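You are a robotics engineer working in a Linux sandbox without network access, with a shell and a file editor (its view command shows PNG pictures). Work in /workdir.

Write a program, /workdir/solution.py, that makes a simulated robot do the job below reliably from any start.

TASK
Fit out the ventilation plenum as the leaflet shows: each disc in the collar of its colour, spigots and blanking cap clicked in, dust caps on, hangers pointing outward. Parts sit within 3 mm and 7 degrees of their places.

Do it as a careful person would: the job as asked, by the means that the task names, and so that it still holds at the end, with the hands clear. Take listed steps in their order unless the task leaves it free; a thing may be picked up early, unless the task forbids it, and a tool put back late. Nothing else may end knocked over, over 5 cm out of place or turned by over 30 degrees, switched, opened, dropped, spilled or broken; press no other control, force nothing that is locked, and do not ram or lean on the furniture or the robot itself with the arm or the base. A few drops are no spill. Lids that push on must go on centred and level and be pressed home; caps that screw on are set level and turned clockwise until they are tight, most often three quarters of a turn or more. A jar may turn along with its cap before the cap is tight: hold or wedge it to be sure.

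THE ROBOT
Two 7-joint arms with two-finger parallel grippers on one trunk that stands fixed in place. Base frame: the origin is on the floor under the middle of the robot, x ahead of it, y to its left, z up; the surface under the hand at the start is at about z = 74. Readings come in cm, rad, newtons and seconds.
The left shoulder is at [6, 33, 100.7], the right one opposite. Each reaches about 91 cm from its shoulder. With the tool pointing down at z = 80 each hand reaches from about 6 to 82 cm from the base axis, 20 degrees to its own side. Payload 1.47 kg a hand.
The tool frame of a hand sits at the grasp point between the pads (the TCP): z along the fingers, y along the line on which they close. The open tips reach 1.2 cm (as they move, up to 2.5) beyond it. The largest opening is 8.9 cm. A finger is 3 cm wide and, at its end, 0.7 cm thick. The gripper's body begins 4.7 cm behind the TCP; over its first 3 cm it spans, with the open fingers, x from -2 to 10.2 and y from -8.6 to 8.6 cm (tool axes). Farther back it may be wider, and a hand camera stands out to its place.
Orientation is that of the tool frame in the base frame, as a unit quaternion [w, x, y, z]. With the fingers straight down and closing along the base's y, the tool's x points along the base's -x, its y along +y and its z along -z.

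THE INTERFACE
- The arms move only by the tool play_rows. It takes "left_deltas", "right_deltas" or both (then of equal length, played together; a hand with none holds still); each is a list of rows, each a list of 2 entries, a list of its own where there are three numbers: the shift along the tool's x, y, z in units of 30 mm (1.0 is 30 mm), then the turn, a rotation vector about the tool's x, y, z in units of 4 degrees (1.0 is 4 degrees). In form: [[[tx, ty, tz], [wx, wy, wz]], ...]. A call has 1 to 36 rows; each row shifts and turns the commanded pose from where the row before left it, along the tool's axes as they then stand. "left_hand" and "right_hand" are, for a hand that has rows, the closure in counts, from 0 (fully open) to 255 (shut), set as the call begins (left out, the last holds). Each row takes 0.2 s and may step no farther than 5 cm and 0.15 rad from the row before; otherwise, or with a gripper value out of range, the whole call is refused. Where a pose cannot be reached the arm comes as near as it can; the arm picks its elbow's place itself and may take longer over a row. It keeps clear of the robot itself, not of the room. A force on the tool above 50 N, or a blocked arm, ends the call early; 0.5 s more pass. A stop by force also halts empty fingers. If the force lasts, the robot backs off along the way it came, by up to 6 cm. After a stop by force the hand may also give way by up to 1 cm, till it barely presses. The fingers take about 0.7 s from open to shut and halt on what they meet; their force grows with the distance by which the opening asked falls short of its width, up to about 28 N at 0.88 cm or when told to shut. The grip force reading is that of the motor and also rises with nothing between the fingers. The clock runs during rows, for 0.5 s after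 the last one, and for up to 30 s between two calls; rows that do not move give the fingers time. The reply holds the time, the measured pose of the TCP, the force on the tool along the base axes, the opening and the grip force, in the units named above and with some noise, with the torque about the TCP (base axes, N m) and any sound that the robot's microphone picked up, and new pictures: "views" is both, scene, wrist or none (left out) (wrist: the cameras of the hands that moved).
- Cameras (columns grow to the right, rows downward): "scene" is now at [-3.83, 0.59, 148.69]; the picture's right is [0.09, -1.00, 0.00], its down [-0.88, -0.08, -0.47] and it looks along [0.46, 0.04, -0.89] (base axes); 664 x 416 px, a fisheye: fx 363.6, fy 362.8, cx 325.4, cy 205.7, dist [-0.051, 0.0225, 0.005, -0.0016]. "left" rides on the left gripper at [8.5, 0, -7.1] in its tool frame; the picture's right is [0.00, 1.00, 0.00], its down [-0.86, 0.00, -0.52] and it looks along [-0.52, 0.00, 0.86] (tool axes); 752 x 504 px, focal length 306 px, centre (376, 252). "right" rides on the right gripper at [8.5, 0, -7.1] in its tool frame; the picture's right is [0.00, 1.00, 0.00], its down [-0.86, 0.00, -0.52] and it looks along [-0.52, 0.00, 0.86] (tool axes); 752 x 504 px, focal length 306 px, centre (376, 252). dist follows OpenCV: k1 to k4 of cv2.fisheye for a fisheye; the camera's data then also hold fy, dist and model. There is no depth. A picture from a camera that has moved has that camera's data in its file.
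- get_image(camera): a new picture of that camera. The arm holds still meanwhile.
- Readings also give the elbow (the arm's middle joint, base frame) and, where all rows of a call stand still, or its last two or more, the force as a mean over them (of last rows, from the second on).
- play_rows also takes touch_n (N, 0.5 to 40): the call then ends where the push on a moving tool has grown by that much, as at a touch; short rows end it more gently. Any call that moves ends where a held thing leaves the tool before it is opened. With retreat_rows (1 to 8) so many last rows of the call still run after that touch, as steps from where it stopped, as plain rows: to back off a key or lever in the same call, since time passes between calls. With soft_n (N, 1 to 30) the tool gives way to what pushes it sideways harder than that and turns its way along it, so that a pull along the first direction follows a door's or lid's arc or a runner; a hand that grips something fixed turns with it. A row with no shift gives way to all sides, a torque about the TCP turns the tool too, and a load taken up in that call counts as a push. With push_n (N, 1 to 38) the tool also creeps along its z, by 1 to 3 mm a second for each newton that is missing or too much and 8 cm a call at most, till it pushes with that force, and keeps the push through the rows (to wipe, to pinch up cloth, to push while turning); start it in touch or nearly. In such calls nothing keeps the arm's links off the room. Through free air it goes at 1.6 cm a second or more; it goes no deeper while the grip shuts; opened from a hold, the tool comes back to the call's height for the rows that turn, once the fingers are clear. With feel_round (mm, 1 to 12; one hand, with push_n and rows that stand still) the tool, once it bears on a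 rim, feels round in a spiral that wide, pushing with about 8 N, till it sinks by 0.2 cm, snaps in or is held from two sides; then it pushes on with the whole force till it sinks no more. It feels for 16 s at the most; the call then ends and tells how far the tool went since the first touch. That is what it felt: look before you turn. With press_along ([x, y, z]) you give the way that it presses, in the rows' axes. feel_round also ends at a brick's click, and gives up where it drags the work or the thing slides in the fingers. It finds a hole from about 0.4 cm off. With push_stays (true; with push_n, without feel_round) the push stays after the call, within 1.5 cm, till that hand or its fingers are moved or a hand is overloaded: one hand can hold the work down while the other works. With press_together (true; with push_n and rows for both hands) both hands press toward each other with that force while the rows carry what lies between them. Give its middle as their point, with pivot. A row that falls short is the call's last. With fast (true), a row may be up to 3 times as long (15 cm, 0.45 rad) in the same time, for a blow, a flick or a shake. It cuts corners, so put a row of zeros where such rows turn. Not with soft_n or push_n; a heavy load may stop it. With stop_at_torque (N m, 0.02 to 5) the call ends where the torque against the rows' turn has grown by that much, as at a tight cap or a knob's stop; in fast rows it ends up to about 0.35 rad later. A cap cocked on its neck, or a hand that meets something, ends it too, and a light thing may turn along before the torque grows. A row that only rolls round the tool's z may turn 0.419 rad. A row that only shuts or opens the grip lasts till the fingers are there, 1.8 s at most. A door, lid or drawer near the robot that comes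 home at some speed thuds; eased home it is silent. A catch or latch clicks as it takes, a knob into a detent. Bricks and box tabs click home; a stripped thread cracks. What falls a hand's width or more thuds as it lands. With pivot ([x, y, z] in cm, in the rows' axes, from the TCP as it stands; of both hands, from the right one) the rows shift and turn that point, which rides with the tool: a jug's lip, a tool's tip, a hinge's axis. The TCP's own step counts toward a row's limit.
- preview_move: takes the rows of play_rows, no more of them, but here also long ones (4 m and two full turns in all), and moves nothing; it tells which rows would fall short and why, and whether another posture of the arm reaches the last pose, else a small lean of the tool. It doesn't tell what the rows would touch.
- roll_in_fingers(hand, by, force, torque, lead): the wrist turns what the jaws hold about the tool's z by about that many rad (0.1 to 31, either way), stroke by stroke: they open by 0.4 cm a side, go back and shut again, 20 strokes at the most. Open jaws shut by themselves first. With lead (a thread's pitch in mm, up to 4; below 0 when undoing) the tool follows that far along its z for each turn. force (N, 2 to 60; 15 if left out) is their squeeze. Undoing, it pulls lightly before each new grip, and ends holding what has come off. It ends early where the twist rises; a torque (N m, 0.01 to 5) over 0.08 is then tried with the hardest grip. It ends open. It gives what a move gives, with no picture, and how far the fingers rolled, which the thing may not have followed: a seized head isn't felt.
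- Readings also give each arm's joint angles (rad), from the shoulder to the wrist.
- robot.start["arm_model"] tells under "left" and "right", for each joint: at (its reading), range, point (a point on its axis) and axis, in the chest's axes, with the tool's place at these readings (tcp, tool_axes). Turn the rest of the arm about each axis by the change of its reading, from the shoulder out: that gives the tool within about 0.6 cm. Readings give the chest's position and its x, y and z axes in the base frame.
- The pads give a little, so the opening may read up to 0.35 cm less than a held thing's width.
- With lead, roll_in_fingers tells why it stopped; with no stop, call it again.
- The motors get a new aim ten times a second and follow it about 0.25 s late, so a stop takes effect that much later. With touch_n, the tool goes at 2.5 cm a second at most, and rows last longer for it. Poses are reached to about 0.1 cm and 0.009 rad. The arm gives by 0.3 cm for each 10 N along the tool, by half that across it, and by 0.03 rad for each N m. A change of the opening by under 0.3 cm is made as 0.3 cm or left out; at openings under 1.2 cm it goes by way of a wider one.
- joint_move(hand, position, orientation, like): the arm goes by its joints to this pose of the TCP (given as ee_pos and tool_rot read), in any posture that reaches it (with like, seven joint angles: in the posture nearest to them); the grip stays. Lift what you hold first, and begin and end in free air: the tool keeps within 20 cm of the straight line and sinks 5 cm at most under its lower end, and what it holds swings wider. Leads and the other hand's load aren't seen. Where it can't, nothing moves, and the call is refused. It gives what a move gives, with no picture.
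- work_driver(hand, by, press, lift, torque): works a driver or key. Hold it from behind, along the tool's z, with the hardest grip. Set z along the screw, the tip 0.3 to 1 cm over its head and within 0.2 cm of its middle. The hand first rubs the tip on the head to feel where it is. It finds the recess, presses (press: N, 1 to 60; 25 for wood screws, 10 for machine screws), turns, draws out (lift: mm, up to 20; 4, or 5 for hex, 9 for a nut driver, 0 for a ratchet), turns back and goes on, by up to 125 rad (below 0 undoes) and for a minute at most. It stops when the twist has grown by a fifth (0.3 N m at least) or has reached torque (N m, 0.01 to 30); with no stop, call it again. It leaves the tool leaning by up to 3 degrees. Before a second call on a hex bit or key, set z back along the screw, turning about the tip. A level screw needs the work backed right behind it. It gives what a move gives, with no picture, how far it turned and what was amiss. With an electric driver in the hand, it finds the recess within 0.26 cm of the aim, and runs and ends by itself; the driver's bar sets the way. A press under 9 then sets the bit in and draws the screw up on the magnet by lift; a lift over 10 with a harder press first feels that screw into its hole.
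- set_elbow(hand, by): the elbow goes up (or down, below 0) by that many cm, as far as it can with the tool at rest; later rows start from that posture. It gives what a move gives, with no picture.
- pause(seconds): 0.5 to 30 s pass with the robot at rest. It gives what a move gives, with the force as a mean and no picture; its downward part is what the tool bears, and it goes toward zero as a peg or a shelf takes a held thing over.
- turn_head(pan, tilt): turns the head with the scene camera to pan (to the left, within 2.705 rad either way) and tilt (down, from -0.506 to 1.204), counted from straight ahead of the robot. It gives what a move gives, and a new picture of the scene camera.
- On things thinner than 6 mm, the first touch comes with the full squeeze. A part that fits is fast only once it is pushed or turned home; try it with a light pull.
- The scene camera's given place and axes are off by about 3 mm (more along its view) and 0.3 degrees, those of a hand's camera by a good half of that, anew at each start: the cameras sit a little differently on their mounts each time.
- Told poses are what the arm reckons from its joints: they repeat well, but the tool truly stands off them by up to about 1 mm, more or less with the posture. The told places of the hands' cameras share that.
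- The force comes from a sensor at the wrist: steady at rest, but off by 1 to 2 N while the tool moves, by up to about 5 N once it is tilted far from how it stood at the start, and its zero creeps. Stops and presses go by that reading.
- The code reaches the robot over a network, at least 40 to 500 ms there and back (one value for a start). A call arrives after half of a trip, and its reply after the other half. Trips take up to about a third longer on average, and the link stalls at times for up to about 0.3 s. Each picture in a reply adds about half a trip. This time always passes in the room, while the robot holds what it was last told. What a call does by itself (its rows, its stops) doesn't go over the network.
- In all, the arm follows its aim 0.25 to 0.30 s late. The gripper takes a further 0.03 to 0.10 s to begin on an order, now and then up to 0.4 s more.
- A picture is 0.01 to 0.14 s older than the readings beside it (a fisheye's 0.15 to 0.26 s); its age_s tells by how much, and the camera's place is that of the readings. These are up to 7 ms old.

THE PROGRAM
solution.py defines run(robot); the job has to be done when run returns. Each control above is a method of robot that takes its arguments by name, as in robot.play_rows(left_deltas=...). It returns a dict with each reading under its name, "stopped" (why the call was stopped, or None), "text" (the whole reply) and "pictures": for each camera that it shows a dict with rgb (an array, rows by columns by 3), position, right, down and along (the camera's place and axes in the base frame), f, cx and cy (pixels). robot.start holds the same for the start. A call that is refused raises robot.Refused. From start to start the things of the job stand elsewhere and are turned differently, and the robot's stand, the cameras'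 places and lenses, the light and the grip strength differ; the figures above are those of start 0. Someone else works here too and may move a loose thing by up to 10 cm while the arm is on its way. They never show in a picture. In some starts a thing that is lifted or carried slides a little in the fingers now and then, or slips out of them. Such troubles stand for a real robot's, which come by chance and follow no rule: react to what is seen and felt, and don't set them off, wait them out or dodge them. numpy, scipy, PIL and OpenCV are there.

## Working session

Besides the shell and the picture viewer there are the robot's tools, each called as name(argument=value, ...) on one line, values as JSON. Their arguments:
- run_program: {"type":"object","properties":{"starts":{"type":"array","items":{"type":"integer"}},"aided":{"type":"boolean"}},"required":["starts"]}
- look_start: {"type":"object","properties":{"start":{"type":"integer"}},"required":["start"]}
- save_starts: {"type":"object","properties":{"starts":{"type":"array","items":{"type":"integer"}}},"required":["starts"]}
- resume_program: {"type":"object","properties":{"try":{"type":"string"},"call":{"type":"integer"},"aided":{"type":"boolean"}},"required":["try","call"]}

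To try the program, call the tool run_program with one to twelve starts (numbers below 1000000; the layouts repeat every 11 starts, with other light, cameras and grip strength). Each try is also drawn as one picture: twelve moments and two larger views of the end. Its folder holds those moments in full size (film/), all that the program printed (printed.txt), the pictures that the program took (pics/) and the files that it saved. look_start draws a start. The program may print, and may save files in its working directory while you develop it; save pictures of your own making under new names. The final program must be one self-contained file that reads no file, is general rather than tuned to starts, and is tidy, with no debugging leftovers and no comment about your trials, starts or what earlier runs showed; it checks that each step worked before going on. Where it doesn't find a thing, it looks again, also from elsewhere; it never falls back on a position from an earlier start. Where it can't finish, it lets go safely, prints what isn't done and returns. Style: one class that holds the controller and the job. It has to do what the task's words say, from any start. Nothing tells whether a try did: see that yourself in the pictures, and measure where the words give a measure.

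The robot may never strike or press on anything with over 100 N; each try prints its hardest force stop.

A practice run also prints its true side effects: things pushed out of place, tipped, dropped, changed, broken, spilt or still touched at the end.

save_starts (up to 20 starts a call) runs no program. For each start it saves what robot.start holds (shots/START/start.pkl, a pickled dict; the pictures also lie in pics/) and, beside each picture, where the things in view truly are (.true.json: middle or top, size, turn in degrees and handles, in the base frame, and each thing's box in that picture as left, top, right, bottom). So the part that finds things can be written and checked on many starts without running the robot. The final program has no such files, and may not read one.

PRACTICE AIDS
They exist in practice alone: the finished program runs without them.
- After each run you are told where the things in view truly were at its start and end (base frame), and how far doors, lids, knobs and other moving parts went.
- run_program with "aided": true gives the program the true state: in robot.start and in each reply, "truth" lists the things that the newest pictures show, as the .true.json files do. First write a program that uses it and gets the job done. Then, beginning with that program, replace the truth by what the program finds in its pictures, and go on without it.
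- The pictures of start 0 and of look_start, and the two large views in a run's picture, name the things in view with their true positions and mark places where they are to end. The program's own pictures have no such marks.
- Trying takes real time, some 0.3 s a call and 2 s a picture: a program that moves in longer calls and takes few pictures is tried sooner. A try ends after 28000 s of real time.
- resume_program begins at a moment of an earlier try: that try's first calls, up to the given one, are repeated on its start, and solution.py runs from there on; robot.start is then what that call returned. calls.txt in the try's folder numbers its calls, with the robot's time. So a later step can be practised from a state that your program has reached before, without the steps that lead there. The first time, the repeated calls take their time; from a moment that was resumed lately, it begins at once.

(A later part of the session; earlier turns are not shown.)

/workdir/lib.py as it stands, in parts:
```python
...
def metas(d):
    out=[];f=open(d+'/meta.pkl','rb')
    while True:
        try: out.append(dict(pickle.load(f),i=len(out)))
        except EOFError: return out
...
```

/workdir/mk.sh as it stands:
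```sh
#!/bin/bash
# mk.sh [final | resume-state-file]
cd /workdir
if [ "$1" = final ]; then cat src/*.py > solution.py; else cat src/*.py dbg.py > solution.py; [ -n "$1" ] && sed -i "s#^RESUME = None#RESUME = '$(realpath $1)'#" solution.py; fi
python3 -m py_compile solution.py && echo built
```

```bash
cd /workdir; ./mk.sh final; cut -c1-210 runs/025_start22/log.txt | sed -n 14,100p
```

```text
built
 238  498.1   take_stock([3], arr(600, 370), arr(600, 370), spigot)
 238  498.1   = take_stock: None cpu 4.5
 238  498.1   parts 6 red dust cap (27.93,3.95,74.08 y4 t0.0); red dust cap (47.39,-28.96,74.09 y159 t0.0); red dust cap (31.58,-7.19,74.07 y161 t0.0); grey spigot (26.76,-19.15,77.25 y-3 t94.2)
 238  498.1  = look_around: None cpu 4.8
 238  498.1  plan([1])
 238  498.1   detour(rec, [1])
 238  498.1   = detour: plan(inf) cpu 1.2
 238  498.1   righting(rec)
 238  498.1   = righting: plan(14.0 right grey spigot (26.76,-19.15,77.25 y-3 t94.2) -> (58.23,-27.19,75.19 y-120 t27.0) VIA w5.6 lean 30) cpu 2.5
 238  498.1  = plan: plan(14.0 right grey spigot (26.76,-19.15,77.25 y-3 t94.2) -> (58.23,-27.19,75.19 y-120 t27.0) VIA w5.6 lean 30) cpu 3.9
 238  498.1  pick(plan(14.0 right grey spigot (26.76,-19.15,77.25 y-3 t94.2) -> (58.23,-27.19,75.19 y-120 t27.0) VIA w5.6 lean 30))
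 239  509.8   . play right=[10] right_hand=54 > r [ 23.13 -16.26  87.96] F[0.3, -0.3, -0.4] w6.99 q[ 1.6 -0.3 -0.5  2.6 -0.4  1.4 -1.7] e[  9. -39. 130.] 
 239  509.8   locate(grey spigot (26.76,-19.15,77.25 y-3 t94.2))
 240  509.8    . get_ camera=right > r [ 23.13 -16.26  87.96] F[0.3, -0.3, -0.4] w6.99 
 240  509.8    fit (26.76,-19.15,77.25 y-3 t94.2) -> (26.73,-19.14,77.15 y-26 t94.5) sup 0.70
 240  509.8   TRUE err [-0.15  0.11  0.04] yaw 0.1 tilt 94.5/95
 241  512.4   . play right=[4] > r [ 23.3  -18.57  82.71] F[0.0, -0.3, -0.2] w6.99 q[ 1.5 -0.6 -0.6  2.9 -0.6  1.1 -1.7] e[  8. -45. 128.] 
 242  515.4   . play right=[11] touch_n=6 > r [ 23.29 -18.63  77.84] F[0.3, 0.1, 0.0] w6.99 
 243  517.4   . play right=[1] right_hand=254 > r [ 23.31 -18.67  77.83] F[0.1, -0.1, -0.1] w5.55 
 243  517.4  = pick: (58.23,-27.19,75.19 y-105 t27.0) cpu 0.4
 243  517.4  set_down((58.23,-27.19,75.19 y-105 t27.0))
 244  525.5   . play right=[36] > r [ 58.87 -27.63  87.61] F[0.3, -0.1, -0.4] w5.55 q[ 1.1  0.9 -0.8  1.6 -0.4  1.3  1.9] e[ 21. -12. 116.] 
 245  527.0   . play right=[3] > r [ 58.95 -27.56  82.69] F[0.3, 0.0, -0.2] w5.55 q[ 1.1  1.  -0.8  1.6 -0.4  1.3  1.9] e[ 22. -11. 113.] 
 246  530.1   . play right=[12] touch_n=4 > r [ 58.97 -27.68  78.84] F[0.3, -0.1, 0.5] w5.55 stopped in row 11 (right hand): the force on the tool changed by as much as was asked; the commanded pose now lies on
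 246  530.1   let_go((58.23,-27.19,75.19 y-105 t27.0), 4)
 247  531.3    . play right=[1] right_hand=54 > r [ 58.97 -27.77  78.81] F[0.3, -0.1, -0.1] w6.96 
 248  533.2    . play right=[5] > r [ 58.91 -24.06  90.43] F[0.2, -0.1, -0.2] w6.96 q[ 1.1  0.9 -0.8  1.5 -0.4  1.5  1.9] e[ 21. -12. 116.] 
 248  533.2   = let_go: grey spigot (58.23,-27.19,75.19 y-105 t27.0) cpu 0.0
 248  533.2  look_around(spigot)
 249  534.5   . play right=[2] > r [ 58.91 -24.04  95.61] F[0.5, -0.2, 0.2] w6.96 q[ 1.1  0.8 -0.9  1.5 -0.5  1.5  1.8] e[ 20. -13. 118.] 
 250  536.9   . play right=[8] right_hand=0 > r [ 61.94 -30.05  99.49] F[-0.2, 0.0, -0.3] w8.85 q[ 0.8  0.2 -0.7  1.9 -0.1  0.9  0.6] e[ 15. -29. 129.] 
 251  536.9   . get_ camera=right > r [ 61.94 -30.05  99.49] F[-0.2, 0.0, -0.3] w8.85 
 252  539.5   . play right=[6] right_hand=0 > r [ 61.6  -25.94  99.53] F[-0.1, -0.4, -0.6] w8.88 q[ 0.6  0.1 -0.5  1.9  0.3  0.9 -0.8] e[ 15. -31. 129.] 
 253  539.5   . get_ camera=right > r [ 61.6  -25.94  99.53] F[-0.1, -0.4, -0.6] w8.88 
 254  542.2   . play right=[6] right_hand=0 > r [ 57.62 -24.89  99.52] F[-0.2, -0.3, -0.3] w8.88 q[ 0.4  0.2 -0.4  1.7  0.4  1.3 -2. ] e[ 17. -30. 128.] 
 255  542.2   . get_ camera=right > r [ 57.62 -24.89  99.52] F[-0.2, -0.3, -0.3] w8.88 
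 255  542.2   take_stock([3], arr(600, 370), arr(600, 370), spigot)
 255  542.2   = take_stock: None cpu 6.7
 255  542.2   parts 6 red dust cap (47.35,-28.96,74.09 y160 t0.0); grey spigot (58.27,-27.90,74.10 y-1 t0.0)
 255  542.2  = look_around: None cpu 6.9
 255  542.2  plan([1])
 255  542.2  = plan: plan(0.4 right grey spigot (58.27,-27.90,74.10 y-1 t0.0) -> (38.65,5.58,81.98 y45 t0.0) seat w5.6 lean 0) cpu 0.2
 255  542.2  pick(plan(0.4 right grey spigot (58.27,-27.90,74.10 y-1 t0.0) -> (38.65,5.58,81.98 y45 t0.0) seat w5.6 lean 0))
 256  551.6   . play right=[6] right_hand=57 > r [ 58.25 -27.97  87.96] F[-0.2, -0.2, 0.2] w6.87 q[ 0.5  0.3 -0.5  1.9  0.2  0.9 -1.6] e[ 19. -28. 127.] 
 256  551.6   locate(grey spigot (58.27,-27.90,74.10 y-1 t0.0))
 257  551.6    . get_ camera=right > r [ 58.25 -27.97  87.96] F[-0.2, -0.2, 0.2] w6.87 
 257  551.6    fit (58.27,-27.90,74.10 y-1 t0.0) -> (58.28,-27.88,74.11 y-1 t0.3) sup 0.69
 257  551.6    fit (58.29,-27.89,74.08 y-1 t0.0) -> (58.29,-27.91,74.09 y-1 t0.0) sup 0.70
 257  551.6   TRUE err [-0.01 -0.01  0.09] yaw -3.7 tilt 0.0/0
 258  553.7   . play right=[3] > r [ 58.26 -27.89  82.95] F[0.0, -0.2, -0.3] w6.87 q[ 0.5  0.4 -0.5  2.   0.2  0.8 -1.6] e[ 21. -27. 126.] 
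 259  557.0   . play right=[12] touch_n=6 > r [ 58.31 -27.93  77.85] F[-0.2, 0.0, -0.4] w6.84 
 260  558.8   . play right=[1] right_hand=254 > r [ 58.31 -27.94  77.88] F[-0.2, 0.1, -0.2] w5.61 
 260  558.8  = pick: (38.65,5.58,81.98 y45 t0.0) cpu 0.2
 260  558.8  insert(grey spigot (38.65,5.58,81.98 y90 t0.0), (38.65,5.58,81.98 y45 t0.0))
 260  558.8   line_up((38.65,5.58,81.98 y45 t0.0), 10)
 261  563.6    . play right=[19] > r [38.52  5.48 91.67] F[-0.2, -0.2, -0.6] w5.55 q[ 1.   0.2 -0.1  2.   0.   1.  -1.5] e[ 12. -25. 129.] 
 262  563.6    . get_ camera=right > r [38.52  5.48 91.67] F[-0.2, -0.2, -0.6] w5.55 
 262  563.6    prior SLIDE err [-0.11  0.11 -0.02] yaw -0.0 tilt 0.3/0
 262  563.6    measure_held(rec, 10)
 262  563.6     fit (38.55,5.47,87.94 y45 t0.3) -> (38.56,5.45,87.94 y45 t0.2) sup 0.72
 262  563.6    in_hand [-0.06 -0.    3.73] TRUE err [-0.05  0.04  0.04] yaw -0.1 tilt 0.2/0
 262  563.6    fit (42.44,14.06,74.08 y0 t0.0) -> (42.45,14.06,74.08 y0 t0.0) sup 0.78
 262  563.6   = line_up: (38.63,5.61,85.71 y135 t179.8) cpu 0.2
 262  563.6   enter((38.63,5.61,85.71 y135 t179.8))
 263  565.7    . play right=[3] > r [38.64  5.72 88.96] F[0.0, 0.0, -0.8] w5.55 q[ 1.   0.2 -0.1  2.   0.   0.9 -1.5] e[ 13. -24. 128.] 
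 264  568.3    . play right=[8] touch_n=4 > r [38.66  5.58 85.86] F[0.2, 0.2, -0.2] w5.55 stopped in row 8 (right hand): the force on the tool changed by as much as was asked; the commanded pose now lies on the
 264  568.3   = enter: True cpu 0.0
 264  568.3   press_home()
 265  570.4    . play right=[6] push_n=36 > r [38.68  5.63 85.54] F[-12.0, -13.0, 35.9] w5.55 heard: snap
 265  570.4   = press_home: True cpu 0.0
 265  570.4   let_go((38.65,5.58,81.98 y45 t0.0))
 266  572.5    . play right=[1] right_hand=57 > r [38.67  5.61 85.54] F[-0.1, -0.1, -0.4] w6.84 
 267  574.0    . play right=[3] > r [38.65  5.57 93.46] F[0.2, 0.2, -1.4] w6.84 q[ 1.   0.1 -0.1  2.   0.   1.  -1.5] e[ 12. -26. 129.] 
 267  574.0   = let_go: grey spigot (38.65,5.58,81.98 y45 t0.0) cpu 0.0
 268  574.0   . get_ camera=right > r [38.65  5.57 93.46] F[0.2, 0.2, -1.4] w6.84 
 268  574.0   sits(grey spigot (38.65,5.58,81.98 y45 t0.0), [1])
 268  574.0    fit (38.65,5.58,81.98 y45 t0.0) -> (38.67,5.56,82.03 y46 t0.0) sup 0.71
 268  574.0   = sits: True cpu 0.0
 268  574.0   TRUE err [-0.15  0.08  0.08] yaw 0.0 tilt 0.0/0 col 0.75
 268  574.0 = do_step: None cpu 16.8
 268  574.0 do_step(dust cap)
 268  574.0  plan([5])
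 268  574.0  = plan: plan(0.6 left red dust cap (31.58,-7.19,74.07 y161 t0.0) -> (38.64,14.06,86.18 y90 t0.0) seat w0.8 lean 0) cpu 0.2
 268  574.0  pick(plan(0.6 left red dust cap (31.58,-7.19,74.07 y161 t0.0) -> (38.64,14.06,86.18 y90 t0.0) seat w0.8 lean 0))
 268  574.0   park()
 269  577.8    . play right=[11] > r [ 30.96 -38.02 110.97] F[-0.1, 0.3, -0.7] w6.84 q[ 0.2 -0.8 -0.3  2.2 -0.2  1.7  0. ] e[-10. -38. 125.] 
 270  581.1   . play left=[12] left_hand=194 > l [31.54 -7.19 88.36] F[-0.7, -0.6, 0.1] w2.13 q[ 0.3  0.2  0.7  2.1 -0.1  0.9  0.8] e[ 13.  27. 129.] 
```

```bash
cd /workdir; export OMP_NUM_THREADS=1 OPENBLAS_NUM_THREADS=1; cp -r src src_v8; (python3 tplan.py 0 1 2 3 4 5 6 7 8 9 10 > o0.txt 2>&1 &) ; timeout 550 python3 ttumble.py $(seq 0 39) > o1.txt 2>&1; cut -c1-220 o0.txt; awk '{print $1,$2,$3,$4}' o1.txt | grep -v " ok" ; wc -l o1.txt; ./mk.sh
```

```text
0 ok 18 6 s: hang l 5 (58,-0) L49
1 ok 21 13 s: DRAG r 10 [ 71. -12.]->[ 75. -15.] turn 20 | hang r 4 (78,-19) L11 VIA w4.0 | hang r 4 (61,-29) L11 VIA w4.0
2 ok 22 16 s: DRAG r 16 [ 62. -19.]->[ 60. -22.] turn 40 | hang r 6 (59,-27) L11 VIA w4.0 | DRAG r 9 [ 70. -11.]->[ 74. -12.] turn -20 | hang r 7 (71,-16) L4 VIA w4.0 | dust r 5 (44,-5) L20
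3 ok 21 10 s: DRAG r 11 [ 72. -17.]->[ 78. -18.] turn -20 | hang r 5 (81,-32) L11 VIA w4.0 | hang r 3 (82,-19) L11 VIA w4.0
4 ok 18 6 s: 
5 ok 19 7 s: hang r 5 (63,-25) L24 | hang r 5 (51,-26) L24 | dust r 4 (56,-13) L30 | dust l 3 (58,31) L20 VIA w5.8
6 ok 21 10 s: DRAG r 9 [ 55. -15.]->[ 52. -16.] turn 20 | hang r 6 (48,-19) L11 VIA w4.0 | hang l 5 (44,-23) L21 VIA w4.0
7 ok 20 8 s: hang l 5 (35,-21) L11 VIA w4.0 | hang r 3 (63,-0) L11 VIA w4.0
8 ok 20 8 s: hang r 7 (77,5) L11 VIA w4.0 | hang r 7 (46,-32) L11 VIA w4.0
9 ok 21 11 s: DRAG l 9 [73.  8.]->[76.  6.] turn 20 | hang l 4 (78,2) L11 VIA w4.0 | hang l 4 (40,-17) L11 VIA w4.0 | spig r 4 (85,-14) L30
10 ok 20 8 s: hang r 6 (71,-22) L5 VIA w4.0 | hang r 11 (72,-30) L10 VIA w4.0 | disc r 4 (78,-1) L20
40 o1.txt
built
```

run_program(starts=[30,31,32,33,34,35], aided=true)

```text
start 30: the program ran to its end; ended at 549 s after 297 calls; force stops 0; side effects: none; picture: runs/026_start30/film.png
truly, at the start (base frame, cm): green restrictor disc middle [58.0, -29.8, 75.1], turned 77.0 degrees; red dust cap middle [76.1, -11.3, 75.6], turned -130.0 degrees; blue restrictor disc middle [64.0, 37.2, 75.1], turned -131.0 degrees; red dust cap middle [43.6, -42.4, 75.6], turned -176.0 degrees; yellow restrictor disc middle [74.1, 39.1, 75.1], turned 50.0 degrees; red dust cap middle [41.4, 12.2, 75.6], turned 62.0 degrees; purple restrictor disc middle [50.8, 14.0, 75.1], turned -121.0 degrees; red dust cap middle [64.3, 25.8, 75.6], turned 179.0 degrees; orange restrictor disc middle [52.8, -55.8, 75.1], turned 113.0 degrees; red dust cap middle [63.9, -48.1, 75.6], turned -179.0 degrees; hanger bracket middle [73.4, 1.5, 74.2], turned -138.0 degrees; hanger bracket middle [48.8, -27.6,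 74.2], turned 59.0 degrees; duct spigot middle [74.7, 12.6, 76.7], turned -144.0 degrees; black blanking cap middle [42.3, 45.4, 75.6], turned 134.0 degrees; duct spigot middle [57.0, 48.3, 76.7], turned -51.0 degrees; duct spigot middle [62.8, 15.1, 76.7], turned -52.0 degrees
truly, at the end (base frame, cm): red dust cap middle [62.1, 2.6, 87.8], turned -90.0 degrees; blue restrictor disc middle [62.1, -14.6, 82.6], turned -150.0 degrees; red dust cap middle [53.8, -14.4, 87.8], turned -90.0 degrees; red dust cap middle [53.7, -6.0, 87.8], turned 90.0 degrees; red dust cap middle [53.8, 2.5, 87.8], turned 90.0 degrees; orange restrictor disc middle [53.8, -14.4, 82.6], turned 151.0 degrees; red dust cap middle [62.1, -14.4, 87.8], turned -90.0 degrees; hanger bracket middle [57.5, 9.5, 81.2], turned 90.0 degrees; hanger bracket middle [57.5, -21.4, 81.2], turned -90.0 degrees; duct spigot middle [62.0, 2.5, 84.6], turned -174.0 degrees; black blanking cap middle [62.1, -6.0, 83.5], turned 90.0 degrees; duct spigot middle [53.7, 2.5, 84.6], turned -34.0 degrees; duct spigot middle [53.8, -6.0, 84.6], turned -142.0 degrees; duct spigot middle [62.1, -14.5, 84.6], turned -118.0 degrees; duct spigot middle [53.8, -14.5, 84.6], turned 51.0 degrees
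The plenum is fitted out.
t 549.3 calls 297 cpu 39 MB 153

start 31: the program ran to its end; ended at 584 s after 312 calls; force stops 0; side effects: none; picture: runs/026_start31/film.png
truly, at the start (base frame, cm): green restrictor disc middle [77.7, -27.1, 75.1], turned -142.0 degrees; red dust cap middle [41.0, 21.1, 75.6], turned 98.0 degrees; blue restrictor disc middle [53.8, 30.0, 75.1], turned -89.0 degrees; red dust cap middle [44.5, -23.1, 75.6], turned -149.0 degrees; yellow restrictor disc middle [60.2, 43.2, 75.1], turned 11.0 degrees; red dust cap middle [55.2, 62.2, 75.6], turned -139.0 degrees; purple restrictor disc middle [75.2, 49.6, 75.1], turned -38.0 degrees; red dust cap middle [66.4, 51.1, 75.6], turned 11.0 degrees; orange restrictor disc middle [41.6, -1.2, 75.1], turned -118.0 degrees; red dust cap middle [58.4, -26.9, 75.6], turned 65.0 degrees; hanger bracket middle [42.4, -12.9, 74.2], turned 55.0 degrees; hanger bracket middle [72.7, 7.8, 74.2], turned 104.0 degrees; duct spigot middle [73.3, 38.8, 76.7], turned -95.0 degrees; black blanking cap middle [45.3, 46.1, 75.6], turned -66.0 degrees; duct spigot middle [73.7, 19.4, 76.7], turned 36.0 degrees; duct spigot middle [64.7, 30.0, 76.7], turned 69.0 degrees
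truly, at the end (base frame, cm): red dust cap middle [62.1, 17.4, 87.8], turned 90.0 degrees; red dust cap middle [62.1, 0.6, 87.8], turned -90.0 degrees; red dust cap middle [53.8, 17.4, 87.8], turned 90.0 degrees; red dust cap middle [53.7, 8.9, 87.8], turned -90.0 degrees; red dust cap middle [53.8, 0.6, 87.8], turned 90.0 degrees; hanger bracket middle [57.6, 24.5, 81.2], turned 90.0 degrees; hanger bracket middle [57.5, -6.5, 81.2], turned -90.0 degrees; duct spigot middle [62.1, 17.5, 84.6], turned -20.0 degrees; black blanking cap middle [62.0, 9.0, 83.5], turned -90.0 degrees; duct spigot middle [53.7, 9.0, 84.6], turned 29.0 degrees; duct spigot middle [53.8, 17.5, 84.6], turned 74.0 degrees; duct spigot middle [53.8, 0.5, 84.6], turned 54.0 degrees; duct spigot middle [62.1, 0.5, 84.6], turned -150.0 degrees
The plenum is fitted out.
t 584.0 calls 312 cpu 53 MB 153

start 32: the program ran to its end; ended at 590 s after 304 calls; force stops 0; side effects: none; picture: runs/026_start32/film.png
truly, at the start (base frame, cm): green restrictor disc middle [48.2, -32.5, 75.1], turned -134.0 degrees; red dust cap middle [58.3, -48.5, 75.6], turned -24.0 degrees; blue restrictor disc middle [78.0, -0.7, 75.1], turned 153.0 degrees; red dust cap middle [67.4, -45.0, 75.6], turned 105.0 degrees; yellow restrictor disc middle [55.8, 32.6, 75.1], turned -12.0 degrees; red dust cap middle [65.7, 50.3, 75.6], turned -131.0 degrees; purple restrictor disc middle [47.6, 22.7, 75.1], turned -85.0 degrees; red dust cap middle [75.8, 22.4, 75.6], turned 97.0 degrees; orange restrictor disc middle [48.8, -44.9, 75.1], turned -5.0 degrees; red dust cap middle [60.9, -31.7, 75.6], turned 60.0 degrees; hanger bracket middle [66.5, -22.6, 75.7], turned 2.0 degrees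; hanger bracket middle [76.0, -30.2, 75.7], turned 173.0 degrees; duct spigot middle [64.7, 31.7, 76.7], turned 5.0 degrees; black blanking cap middle [81.9, 47.2, 75.6], turned -137.0 degrees; duct spigot middle [51.5, 43.3, 76.7], turned -113.0 degrees; duct spigot middle [56.9, 19.0, 76.7], turned 126.0 degrees
truly, at the end (base frame, cm): red dust cap middle [58.8, -9.4, 87.8], turned 90.0 degrees; red dust cap middle [67.1, -9.4, 87.8], turned 90.0 degrees; red dust cap middle [58.8, 7.5, 87.8], turned 90.0 degrees; red dust cap middle [67.0, 7.5, 87.8], turned 90.0 degrees; red dust cap middle [58.8, -0.9, 87.8], turned 91.0 degrees; hanger bracket middle [62.5, 14.5, 81.2], turned 90.0 degrees; hanger bracket middle [62.5, -16.5, 81.2], turned -90.0 degrees; duct spigot middle [58.8, -1.0, 84.6], turned 51.0 degrees; black blanking cap middle [67.1, -1.0, 83.5], turned 90.0 degrees; duct spigot middle [58.7, 7.5, 84.6], turned -140.0 degrees; duct spigot middle [67.0, 7.5, 84.6], turned 55.0 degrees; duct spigot middle [58.8, -9.5, 84.6], turned -171.0 degrees; duct spigot middle [67.1, -9.5, 84.6], turned 72.0 degrees
The plenum is fitted out.
t 590.2 calls 304 cpu 38 MB 151

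start 33: the program ran to its end; ended at 648 s after 304 calls; force stops 0; side effects: none; picture: runs/026_start33/film.png
truly, at the start (base frame, cm): green restrictor disc middle [40.9, -5.2, 75.1], turned -78.0 degrees; red dust cap middle [31.7, -7.2, 75.6], turned 161.0 degrees; blue restrictor disc middle [23.7, 16.4, 75.1], turned 45.0 degrees; red dust cap middle [47.5, -29.0, 75.6], turned -21.0 degrees; yellow restrictor disc middle [57.7, 14.7, 75.1], turned -1.0 degrees; red dust cap middle [32.5, 50.8, 75.6], turned -40.0 degrees; purple restrictor disc middle [67.6, 52.6, 75.1], turned -26.0 degrees; red dust cap middle [47.8, 60.8, 75.6], turned -32.0 degrees; orange restrictor disc middle [58.0, -28.5, 75.1], turned 143.0 degrees; red dust cap middle [28.1, 3.9, 75.6], turned 5.0 degrees; hanger bracket middle [66.6, -22.2, 74.2], turned -66.0 degrees; hanger bracket middle [58.6, 4.4, 74.2], turned 86.0 degrees; duct spigot middle [65.2, 41.2, 76.7], turned 56.0 degrees; black blanking cap middle [47.4, 46.0, 75.6], turned -10.0 degrees; duct spigot middle [59.0, 27.3, 76.7], turned 5.0 degrees; duct spigot middle [48.4, 35.0, 76.7], turned -93.0 degrees
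truly, at the end (base frame, cm): red dust cap middle [47.1, 22.5, 87.8], turned 90.0 degrees; red dust cap middle [47.1, 5.6, 87.8], turned 90.0 degrees; red dust cap middle [38.8, 14.0, 87.8], turned -90.0 degrees; red dust cap middle [38.8, 5.5, 87.8], turned 90.0 degrees; red dust cap middle [38.8, 22.5, 87.8], turned 90.0 degrees; hanger bracket middle [42.6, -1.5, 81.2], turned -90.0 degrees; hanger bracket middle [42.6, 29.5, 81.2], turned 90.0 degrees; duct spigot middle [38.8, 22.5, 84.6], turned 141.0 degrees; black blanking cap middle [47.0, 14.0, 83.5], turned -90.0 degrees; duct spigot middle [38.8, 14.0, 84.6], turned -77.0 degrees; duct spigot middle [47.1, 22.5, 84.6], turned -150.0 degrees; duct spigot middle [38.8, 5.5, 84.6], turned 48.0 degrees; duct spigot middle [47.1, 5.5, 84.6], turned 178.0 degrees
dust cap: the fingers missed the part
The plenum is fitted out.
t 648.2 calls 304 cpu 44 MB 153

start 34: the program ran to its end; ended at 639 s after 329 calls; force stops 1, the hardest at 54 N; side effects: none; picture: runs/026_start34/film.png
truly, at the start (base frame, cm): green restrictor disc middle [49.6, -57.4, 75.1], turned 175.0 degrees; red dust cap middle [42.2, -6.4, 75.6], turned 115.0 degrees; blue restrictor disc middle [60.6, 26.5, 75.1], turned 105.0 degrees; red dust cap middle [55.9, -38.4, 75.6], turned 49.0 degrees; yellow restrictor disc middle [77.2, 19.2, 75.1], turned 73.0 degrees; red dust cap middle [47.9, 15.4, 75.6], turned -153.0 degrees; purple restrictor disc middle [54.1, 41.0, 75.1], turned 68.0 degrees; red dust cap middle [68.5, 17.6, 75.6], turned 29.0 degrees; orange restrictor disc middle [73.0, -23.6, 75.1], turned 80.0 degrees; red dust cap middle [42.3, -34.8, 75.6], turned 123.0 degrees; hanger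 bracket middle [55.8, -28.6, 74.2], turned 169.0 degrees; duct spigot middle [73.9, 4.4, 76.7], turned -6.0 degrees; black blanking cap middle [66.1, 37.4, 75.6], turned -78.0 degrees; duct spigot middle [46.8, 27.5, 76.7], turned 36.0 degrees; duct spigot middle [42.1, 4.1, 76.7], turned 6.0 degrees; duct spigot middle [49.6, -48.6, 76.7], turned -140.0 degrees
truly, at the end (base frame, cm): red dust cap middle [62.1, -14.5, 87.8], turned 90.0 degrees; red dust cap middle [53.8, -5.9, 87.8], turned 90.0 degrees; red dust cap middle [62.1, 2.5, 87.8], turned 90.0 degrees; red dust cap middle [53.8, 2.4, 87.8], turned -90.0 degrees; red dust cap middle [53.7, -14.5, 87.8], turned -90.0 degrees; hanger bracket middle [57.5, 9.5, 81.2], turned 90.0 degrees; hanger bracket middle [57.6, -21.5, 81.2], turned -90.0 degrees; duct spigot middle [62.1, 2.5, 84.6], turned -34.0 degrees; black blanking cap middle [62.0, -6.0, 83.5], turned -90.0 degrees; duct spigot middle [53.8, 2.5, 84.6], turned 62.0 degrees; duct spigot middle [53.7, -14.5, 84.6], turned 33.0 degrees; duct spigot middle [53.8, -6.0, 84.6], turned -93.0 degrees; duct spigot middle [62.1, -14.5, 84.6], turned 96.0 degrees
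hanger: the fingers missed the part
The plenum is fitted out.
t 639.1 calls 329 cpu 75 MB 151

start 35: the program ran to its end; ended at 781 s after 353 calls; force stops 0; side effects: none; picture: runs/026_start35/film.png
truly, at the start (base frame, cm): green restrictor disc middle [55.8, -41.6, 75.1], turned -120.0 degrees; red dust cap middle [44.5, -5.3, 75.6], turned -47.0 degrees; blue restrictor disc middle [64.4, 19.4, 75.1], turned -17.0 degrees; red dust cap middle [49.1, -32.2, 75.6], turned 14.0 degrees; yellow restrictor disc middle [69.5, 33.9, 75.1], turned 60.0 degrees; red dust cap middle [39.6, 24.0, 75.6], turned 45.0 degrees; purple restrictor disc middle [49.7, 19.8, 75.1], turned -103.0 degrees; red dust cap middle [73.1, 12.3, 75.6], turned -150.0 degrees; orange restrictor disc middle [74.8, -19.6, 75.1], turned 121.0 degrees; red dust cap middle [45.4, -44.7, 75.6], turned 84.0 degrees; hanger bracket middle [70.4, -10.8, 74.4], turned 91.0 degrees; hanger bracket middle [62.0, -19.2, 74.2], turned 42.0 degrees; duct spigot middle [75.0, 23.0, 76.7], turned -81.0 degrees; black blanking cap middle [80.1, 34.4, 75.6], turned -4.0 degrees; duct spigot middle [51.1, 39.6, 76.7], turned -157.0 degrees; duct spigot middle [41.6, 5.6, 76.7], turned 26.0 degrees
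truly, at the end (base frame, cm): red dust cap middle [53.8, -9.5, 87.8], turned -90.0 degrees; red dust cap middle [62.1, -9.4, 87.8], turned 90.0 degrees; red dust cap middle [53.8, 7.4, 87.8], turned 90.0 degrees; red dust cap middle [62.1, 7.5, 87.8], turned 90.0 degrees; red dust cap middle [53.8, -0.9, 87.8], turned 90.0 degrees; hanger bracket middle [57.6, 14.5, 81.2], turned 90.0 degrees; hanger bracket middle [57.5, -16.5, 81.2], turned -90.0 degrees; duct spigot middle [62.1, 7.5, 84.6], turned -77.0 degrees; black blanking cap middle [62.0, -1.0, 83.5], turned -90.0 degrees; duct spigot middle [53.8, -1.0, 84.6], turned 96.0 degrees; duct spigot middle [53.8, 7.5, 84.6], turned 41.0 degrees; duct spigot middle [53.8, -9.5, 84.6], turned 31.0 degrees; duct spigot middle [62.1, -9.5, 84.6], turned 131.0 degrees
hanger: the part is not where it was
spigot: the fingers missed the part
The plenum is fitted out.
t 780.5 calls 353 cpu 116 MB 153
```

```bash
cd /workdir; for s in 33 34 35; do echo "== $s"; grep -n -B12 -A16 "missed the part" runs/026_start$s/log.txt | grep -v -E "get_|fit \(" | cut -c1-200; done
```

```text
== 33
679- 251  534.5  = plan: plan(0.6 left red dust cap (47.85,60.87,74.00 y151 t0.0) -> (38.78,14.07,86.07 y90 t0.0) seat w0.8 lean 0) cpu 0.1
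680- 251  534.5  pick(plan(0.6 left red dust cap (47.85,60.87,74.00 y151 t0.0) -> (38.78,14.07,86.07 y90 t0.0) seat w0.8 lean 0))
681- 252  538.7   . play left=[8] left_hand=194 > l [47.98 60.74 88.42] F[0.1, -0.7, -0.4] w2.08 q[-0.5  0.2 -0.1  2.   0.   0.9 -1.1] e[ 16.  38. 128.] 
682- 252  538.7   locate(red dust cap (47.85,60.87,74.00 y151 t0.0))
686- 253  538.7   TRUE err [0.04 0.05 0.  ] yaw 0.3 tilt 0.0/0
687- 254  541.6   . play left=[3] > l [47.72 60.92 83.1 ] F[-0.3, -0.4, -0.4] w2.08 q[-0.5  0.3 -0.1  2.1  0.1  0.8 -1.2] e[ 18.  40. 127.] 
688- 255  544.8   . play left=[11] touch_n=6 > l [47.82 60.89 78.19] F[-0.1, -0.3, -0.1] w2.08 
689- 256  546.4   . play left=[1] left_hand=254 > l [47.81 60.86 78.16] F[0.0, -0.3, 0.0] w0.0 
690- 257  547.7   . play left=[1] left_hand=194 > l [47.81 60.87 78.16] F[-0.2, -0.4, 0.0] w2.08 
691: 257  547.7  !! pick: RuntimeError('the fingers missed the part')
692- 257  547.7  look_around(dust cap)
693- 258  549.9   . play left=[5] > l [47.77 60.9  97.45] F[-0.3, -0.5, -0.7] w2.08 q[-0.5  0.1 -0.1  1.9  0.   1.1 -1.1] e[ 13.  37. 129.] 
694- 259  552.1   . play left=[3] left_hand=0 > l [50.76 58.73 99.48] F[0.4, -0.2, -0.1] w8.88 q[-0.5  0.1 -0.1  1.9  0.3  1.1 -1.4] e[ 12.  37. 130.] 
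696- 261  554.8   . play left=[6] left_hand=0 > l [50.8  62.88 99.5 ] F[-0.1, -0.3, -0.3] w8.88 q[-0.4  0.  -0.2  2.   0.   0.8 -0. ] e[ 11.  36. 130.] 
698- 263  557.7   . play left=[6] left_hand=0 > l [47.04 64.33 99.6 ] F[0.2, -0.7, -0.1] w8.88 q[-0.4  0.1 -0.2  1.9 -0.3  1.1  1.4] e[ 12.  37. 130.] 
700- 264  557.7   take_stock([3], arr(600, 370), arr(600, 370), dust cap)
701- 264  557.7   = take_stock: None cpu 6.7
702- 264  557.7   parts 3 red dust cap (32.45,50.92,73.99 y139 t0.0); red dust cap (38.35,62.28,73.96 y148 t0.0)
703- 264  557.7  = look_around: None cpu 6.9
704- 264  557.7  plan([3])
705- 264  557.7  = plan: plan(0.7 left red dust cap (38.35,62.28,73.96 y148 t0.0) -> (38.78,5.59,86.07 y-90 t0.0) seat w0.8 lean 0) cpu 0.1
706- 264  557.7  pick(plan(0.7 left red dust cap (38.35,62.28,73.96 y148 t0.0) -> (38.78,5.59,86.07 y-90 t0.0) seat w0.8 lean 0))
707- 265  567.6   . play left=[7] left_hand=194 > l [38.29 62.32 88.13] F[0.1, -0.4, 0.2] w2.11 q[-0.4  0.  -0.3  2.3 -0.   0.8  1.9] e[ 10.  37. 130.] 
== 34
79-  47   98.7  = plan: plan(3.5 right grey hanger (60.45,-29.63,74.09 y169 t71.3) -> (43.00,-18.38,74.06 y-90 t71.3) VIA w4.0 lean 11) cpu 0.8
80-  47   98.7  pick(plan(3.5 right grey hanger (60.45,-29.63,74.09 y169 t71.3) -> (43.00,-18.38,74.06 y-90 t71.3) VIA w4.0 lean 11))
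81-  48  116.2   . play right=[9] right_hand=99 > r [ 55.08 -28.64  87.2 ] F[-0.3, -0.2, 0.1] w5.4 q[-0.3  0.1  0.4  2.3 -0.2  0.6  0.4] e[ 14. -33. 129.] 
82-  48  116.2   locate(grey hanger (60.45,-29.63,74.09 y169 t71.3))
86-  49  116.2   TRUE err [ 0.23 -0.11 -0.18] yaw 0.5 tilt 71.3/71
87-  50  118.0   . play right=[3] > r [ 55.9  -28.64  82.28] F[0.1, -0.3, 0.5] w5.4 q[-0.2  0.2  0.3  2.3 -0.3  0.5  0.5] e[ 18. -34. 128.] 
88-  51  121.0   . play right=[12] touch_n=6 > r [ 55.95 -28.71  77.26] F[0.0, 0.0, 0.2] w5.4 
89-  52  122.4   . play right=[1] right_hand=254 > r [ 55.97 -28.71  77.29] F[0.1, 0.1, 0.2] w0.0 
90-  53  123.7   . play right=[1] right_hand=99 > r [ 55.97 -28.71  77.29] F[0.1, 0.2, 0.2] w5.4 
91:  53  123.7  !! pick: RuntimeError('the fingers missed the part')
92-  53  123.7  look_around(hanger)
93-  54  125.5   . play right=[5] > r [ 55.89 -28.73  97.42] F[-0.3, 0.0, -0.2] w5.4 q[-0.2 -0.   0.3  2.1 -0.1  0.9  0.3] e[ 10. -32. 130.] 
94-  55  127.3   . play right=[4] right_hand=0 > r [ 59.02 -30.63  99.6 ] F[-0.3, -0.3, 0.6] w8.88 q[-0.2  0.   0.3  2.  -0.2  0.9  0.7] e[ 12. -33. 130.] 
96-  57  129.4   . play right=[6] right_hand=0 > r [ 58.61 -26.52  99.39] F[-0.3, -0.7, 0.3] w8.88 q[-0.3  0.   0.3  2.   0.2  0.9 -0.7] e[ 12. -33. 130.] 
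98-  59  131.5   . play right=[6] right_hand=0 > r [ 54.74 -25.4   99.55] F[-0.2, 0.1, -0.1] w8.88 q[-0.3  0.1  0.4  1.8  0.2  1.3 -1.9] e[ 15. -34. 129.] 
100-  60  131.5   take_stock([3], arr(600, 370), arr(600, 370), hanger)
101-  60  131.5   = take_stock: None cpu 13.6
102-  60  131.5   parts 18 grey spigot (49.44,-48.70,73.97 y-1 t0.0); orange disc (73.00,-23.69,73.88 y20 t0.0); grey hanger (77.34,-16.46,74.94 y142 t78.3); red dust cap (55.82,-38.56,73.89 y48 t0.0)
103-  60  131.5  = look_around: None cpu 13.9
104-  60  131.5  plan([2])
105-  60  131.5   detour(rec, [2])
106-  60  131.5   = detour: plan(5.2 right grey hanger (77.34,-16.46,74.94 y142 t78.3) -> (62.62,17.00,74.06 y180 t71.3) VIA w4.0 lean 18) cpu 0.7
107-  60  131.5  = plan: plan(5.2 right grey hanger (77.34,-16.46,74.94 y142 t78.3) -> (62.62,17.00,74.06 y180 t71.3) VIA w4.0 lean 18) cpu 0.8
== 35
511- 204  481.9  = plan: plan(0.3 left grey spigot (50.99,39.54,74.04 y-3 t0.0) -> (61.99,7.46,81.93 y45 t0.0) seat w5.6 lean 0) cpu 0.5
512- 204  481.9  pick(plan(0.3 left grey spigot (50.99,39.54,74.04 y-3 t0.0) -> (61.99,7.46,81.93 y45 t0.0) seat w5.6 lean 0))
513- 205  485.6   . play left=[8] left_hand=57 > l [50.91 39.65 87.93] F[-0.2, 0.0, 0.2] w6.87 q[-0.4  0.1  0.2  2.2 -0.   0.8 -1.5] e[ 13.  35. 130.] 
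514- 205  485.6   locate(grey spigot (50.99,39.54,74.04 y-3 t0.0))
518- 206  485.6   TRUE err [-0.09 -0.01  0.03] yaw 3.7 tilt 0.0/0
519- 207  487.6   . play left=[3] > l [51.07 39.52 82.91] F[-0.3, -0.1, 0.4] w6.94 q[-0.4  0.2  0.2  2.3 -0.1  0.7 -1.5] e[ 16.  36. 129.] 
520- 208  490.8   . play left=[12] touch_n=6 > l [51.02 39.65 77.84] F[-0.1, 0.1, 0.1] w6.94 
521- 209  492.5   . play left=[1] left_hand=254 > l [51.   39.66 77.85] F[-0.3, 0.1, 0.1] w0.0 
522- 210  494.1   . play left=[1] left_hand=57 > l [51.   39.66 77.85] F[-0.2, 0.1, 0.1] w6.94 
523: 210  494.1  !! pick: RuntimeError('the fingers missed the part')
524- 210  494.1  look_around(spigot)
525- 211  496.0   . play left=[5] > l [50.96 39.75 97.36] F[-0.1, -0.1, 0.1] w6.94 q[-0.4 -0.1  0.2  2.1  0.   1.1 -1.5] e[ 10.  33. 130.] 
526- 212  497.6   . play left=[4] left_hand=0 > l [52.77 36.46 99.57] F[-0.2, 0.3, 0.2] w8.87 q[-0.4 -0.1  0.2  2.1  0.3  1.1 -1.4] e[  9.  33. 130.] 
528- 214  500.2   . play left=[6] left_hand=0 > l [54.47 39.94 99.47] F[-0.1, 0.2, 0.1] w8.87 q[-0.4 -0.1  0.3  2.2  0.1  0.8 -0. ] e[  7.  32. 130.] 
530- 216  502.7   . play left=[6] left_hand=0 > l [51.73 43.09 99.59] F[-0.1, -0.2, 0.2] w8.87 q[-0.5 -0.1  0.4  2.1 -0.3  1.1  1.4] e[  9.  32. 130.] 
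532- 217  502.7   take_stock([3], arr(600, 370), arr(600, 370), spigot)
533- 217  502.7   = take_stock: None cpu 7.0
534- 217  502.7   parts 10 red dust cap (39.52,23.98,74.05 y44 t0.0); grey spigot (45.86,43.19,74.05 y1 t0.0)
535- 217  502.7  = look_around: None cpu 7.2
536- 217  502.7  plan([5])
537- 217  502.7  = plan: plan(0.2 left grey spigot (45.86,43.19,74.05 y1 t0.0) -> (53.70,-1.02,81.93 y-105 t0.0) seat w5.6 lean 0) cpu 0.5
538- 217  502.7  pick(plan(0.2 left grey spigot (45.86,43.19,74.05 y1 t0.0) -> (53.70,-1.02,81.93 y-105 t0.0) seat w5.6 lean 0))
539- 218  512.6   . play left=[5] left_hand=57 > l [45.84 43.16 87.82] F[-0.1, 0.0, 0.1] w6.87 q[-0.6 -0.1  0.3  2.4  0.   0.8  1. ] e[  9.  33. 130.] 
```

```bash
cd /workdir; sed -n 100,190p runs/026_start34/log.txt | grep -v -E "get_|fit \(|\. play" | cut -c1-330; cat > u26.py <<'E'
from lib import *
d=sys.argv[1]
for m in metas(d):
    if int(sys.argv[2])<=m['n']<=int(sys.argv[3]): print(m['n'],m['hand'],[(t['name'],t['centre'],t['yaw'],t['tilt']) for t in m['truth'] or [] if sys.argv[4] in t['name']])
E
python3 u26.py runs/026_start34 45 110 hanger
```

```text
  60  131.5   take_stock([3], arr(600, 370), arr(600, 370), hanger)
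  60  131.5   = take_stock: None cpu 13.6
  60  131.5   parts 18 grey spigot (49.44,-48.70,73.97 y-1 t0.0); orange disc (73.00,-23.69,73.88 y20 t0.0); grey hanger (77.34,-16.46,74.94 y142 t78.3); red dust cap (55.82,-38.56,73.89 y48 t0.0); red dust cap (42.14,-34.90,73.88 y123 t0.0); grey hanger (53.39,-30.01,74.10 y169 t71.3)
  60  131.5  = look_around: None cpu 13.9
  60  131.5  plan([2])
  60  131.5   detour(rec, [2])
  60  131.5   = detour: plan(5.2 right grey hanger (77.34,-16.46,74.94 y142 t78.3) -> (62.62,17.00,74.06 y180 t71.3) VIA w4.0 lean 18) cpu 0.7
  60  131.5  = plan: plan(5.2 right grey hanger (77.34,-16.46,74.94 y142 t78.3) -> (62.62,17.00,74.06 y180 t71.3) VIA w4.0 lean 18) cpu 0.8
  60  131.5  pick(plan(5.2 right grey hanger (77.34,-16.46,74.94 y142 t78.3) -> (62.62,17.00,74.06 y180 t71.3) VIA w4.0 lean 18))
  61  149.6   locate(grey hanger (77.34,-16.46,74.94 y142 t78.3))
  62  149.6   TRUE err [ 0.26 -0.21 -0.18] yaw 0.2 tilt 71.3/71
  65  156.0  = pick: (62.62,17.00,74.06 y180 t71.3) cpu 0.2
  65  156.0  set_down((62.62,17.00,74.06 y180 t71.3))
  67  163.1   let_go((62.62,17.00,74.06 y180 t71.3), 0)
  69  165.4   = let_go: grey hanger (62.62,17.00,74.06 y180 t71.3) cpu 0.0
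  69  165.4  plan([2])
  69  165.4  = plan: plan(1.5 right grey hanger (62.62,17.00,74.06 y180 t71.3) -> (57.52,-19.90,76.82 y-90 t0.0) seat w4.0 lean 34) cpu 0.1
  69  165.4  pick(plan(1.5 right grey hanger (62.62,17.00,74.06 y180 t71.3) -> (57.52,-19.90,76.82 y-90 t0.0) seat w4.0 lean 34))
  70  167.0   locate(grey hanger (62.62,17.00,74.06 y180 t71.3))
  71  167.0   TRUE err [ 0.35 -0.03 -0.18] yaw -0.2 tilt 71.3/71
  74  173.3  = pick: (57.52,-19.90,76.82 y-90 t0.0) cpu 0.2
  74  173.3  insert(grey hanger (57.52,-19.90,76.82 y-90 t0.0), (57.52,-19.90,76.82 y-90 t0.0))
  74  173.3   line_up((57.52,-19.90,76.82 y-90 t0.0), 10)
  76  178.2    prior SLIDE err [-0.02 -0.17 -0.3 ] yaw 0.1 tilt 0.4/0
  76  178.2    measure_held(rec, 10)
  76  178.2    in_hand [5.07 0.01 6.97] TRUE err [-0.01 -0.17 -0.3 ] yaw 0.0 tilt 0.3/0
  76  178.2   = line_up: (57.53,-19.90,85.44 y90 t143.1) cpu 0.1
  76  178.2   enter((57.53,-19.90,85.44 y90 t143.1))
  78  183.5   = enter: True cpu 0.0
  78  183.5   press_home()
  79  185.3   = press_home: True cpu 0.0
  79  185.3   let_go((57.52,-19.90,76.82 y-90 t0.0))
  81  187.6   = let_go: grey hanger (57.52,-19.90,76.82 y-90 t0.0) cpu 0.0
  82  187.6   sits(grey hanger (57.52,-19.90,76.82 y-90 t0.0), [1])
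  82  187.6   = sits: True cpu 0.0
  82  187.6   TRUE err [-0.08  0.1  -0.13] yaw -0.0 tilt 0.0/1 col 1.00
  82  187.6  plan([1])
  82  187.6   detour(rec, [1])
  82  187.6   = detour: plan(4.9 right grey hanger (53.39,-30.01,74.10 y169 t71.3) -> (43.00,-16.38,74.06 y-90 t71.3) VIA w4.0 lean 4) cpu 0.7
  82  187.6  = plan: plan(4.9 right grey hanger (53.39,-30.01,74.10 y169 t71.3) -> (43.00,-16.38,74.06 y-90 t71.3) VIA w4.0 lean 4) cpu 0.7
  82  187.6  pick(plan(4.9 right grey hanger (53.39,-30.01,74.10 y169 t71.3) -> (43.00,-16.38,74.06 y-90 t71.3) VIA w4.0 lean 4))
  83  191.0   locate(grey hanger (53.39,-30.01,74.10 y169 t71.3))
  84  191.0   TRUE err [ 0.16 -0.1  -0.19] yaw 0.3 tilt 71.3/71
  87  197.6  = pick: (43.00,-16.38,74.06 y-90 t71.3) cpu 0.2
  87  197.6  set_down((43.00,-16.38,74.06 y-90 t71.3))
  89  205.6   let_go((43.00,-16.38,74.06 y-90 t71.3), 0)
  91  207.9   = let_go: grey hanger (43.00,-16.38,74.06 y-90 t71.3) cpu 0.0
  91  207.9  plan([1])
  91  207.9  = plan: plan(1.7 right grey hanger (43.00,-16.38,74.06 y-90 t71.3) -> (57.54,7.80,76.82 y90 t0.0) seat w4.0 lean 34) cpu 0.0
  91  207.9  pick(plan(1.7 right grey hanger (43.00,-16.38,74.06 y-90 t71.3) -> (57.54,7.80,76.82 y90 t0.0) seat w4.0 lean 34))
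45 right [('hanger bracket', [55.8, -28.6, 74.2], 169.0, 71), ('hanger bracket', [73.8, -12.8, 74.2], 133.0, 71)]
47 right [('hanger bracket', [55.8, -28.6, 74.2], 169.0, 71), ('hanger bracket', [73.8, -12.8, 74.2], 133.0, 71)]
49 right [('hanger bracket', [55.8, -28.6, 74.2], 169.0, 71), ('hanger bracket', [73.8, -12.8, 74.2], 133.0, 71)]
56 right [('hanger bracket', [48.8, -29.0, 74.2], 169.0, 71), ('hanger bracket', [73.8, -12.8, 74.2], 133.0, 71)]
58 right [('hanger bracket', [48.8, -29.0, 74.2], 169.0, 71), ('hanger bracket', [73.8, -12.8, 74.2], 133.0, 71)]
60 right [('hanger bracket', [48.8, -29.0, 74.2], 169.0, 71), ('hanger bracket', [73.8, -12.8, 74.2], 133.0, 71)]
62 right [('hanger bracket', [48.8, -29.0, 74.2], 169.0, 71), ('hanger bracket', [73.8, -12.8, 74.2], 133.0, 71)]
71 right [('hanger bracket', [48.8, -29.0, 74.2], 169.0, 71), ('hanger bracket', [57.8, 17.1, 74.2], 180.0, 71)]
76 right [('hanger bracket', [48.8, -29.0, 74.2], 169.0, 71), ('hanger bracket', [57.5, -21.3, 88.9], -90.0, 0)]
82 right [('hanger bracket', [48.8, -29.0, 74.2], 169.0, 71), ('hanger bracket', [57.6, -21.5, 81.2], -90.0, 1)]
84 right [('hanger bracket', [48.8, -29.0, 74.2], 169.0, 71), ('hanger bracket', [57.6, -21.5, 81.2], -90.0, 1)]
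93 right [('hanger bracket', [43.1, -21.0, 74.2], -90.0, 71), ('hanger bracket', [57.6, -21.5, 81.2], -90.0, 1)]
98 right [('hanger bracket', [57.6, 9.3, 88.9], 90.0, 4)]
105 right [('hanger bracket', [57.5, 9.5, 81.2], 90.0, 2)]
107 right [('hanger bracket', [57.5, 9.5, 81.2], 90.0, 2)]
```

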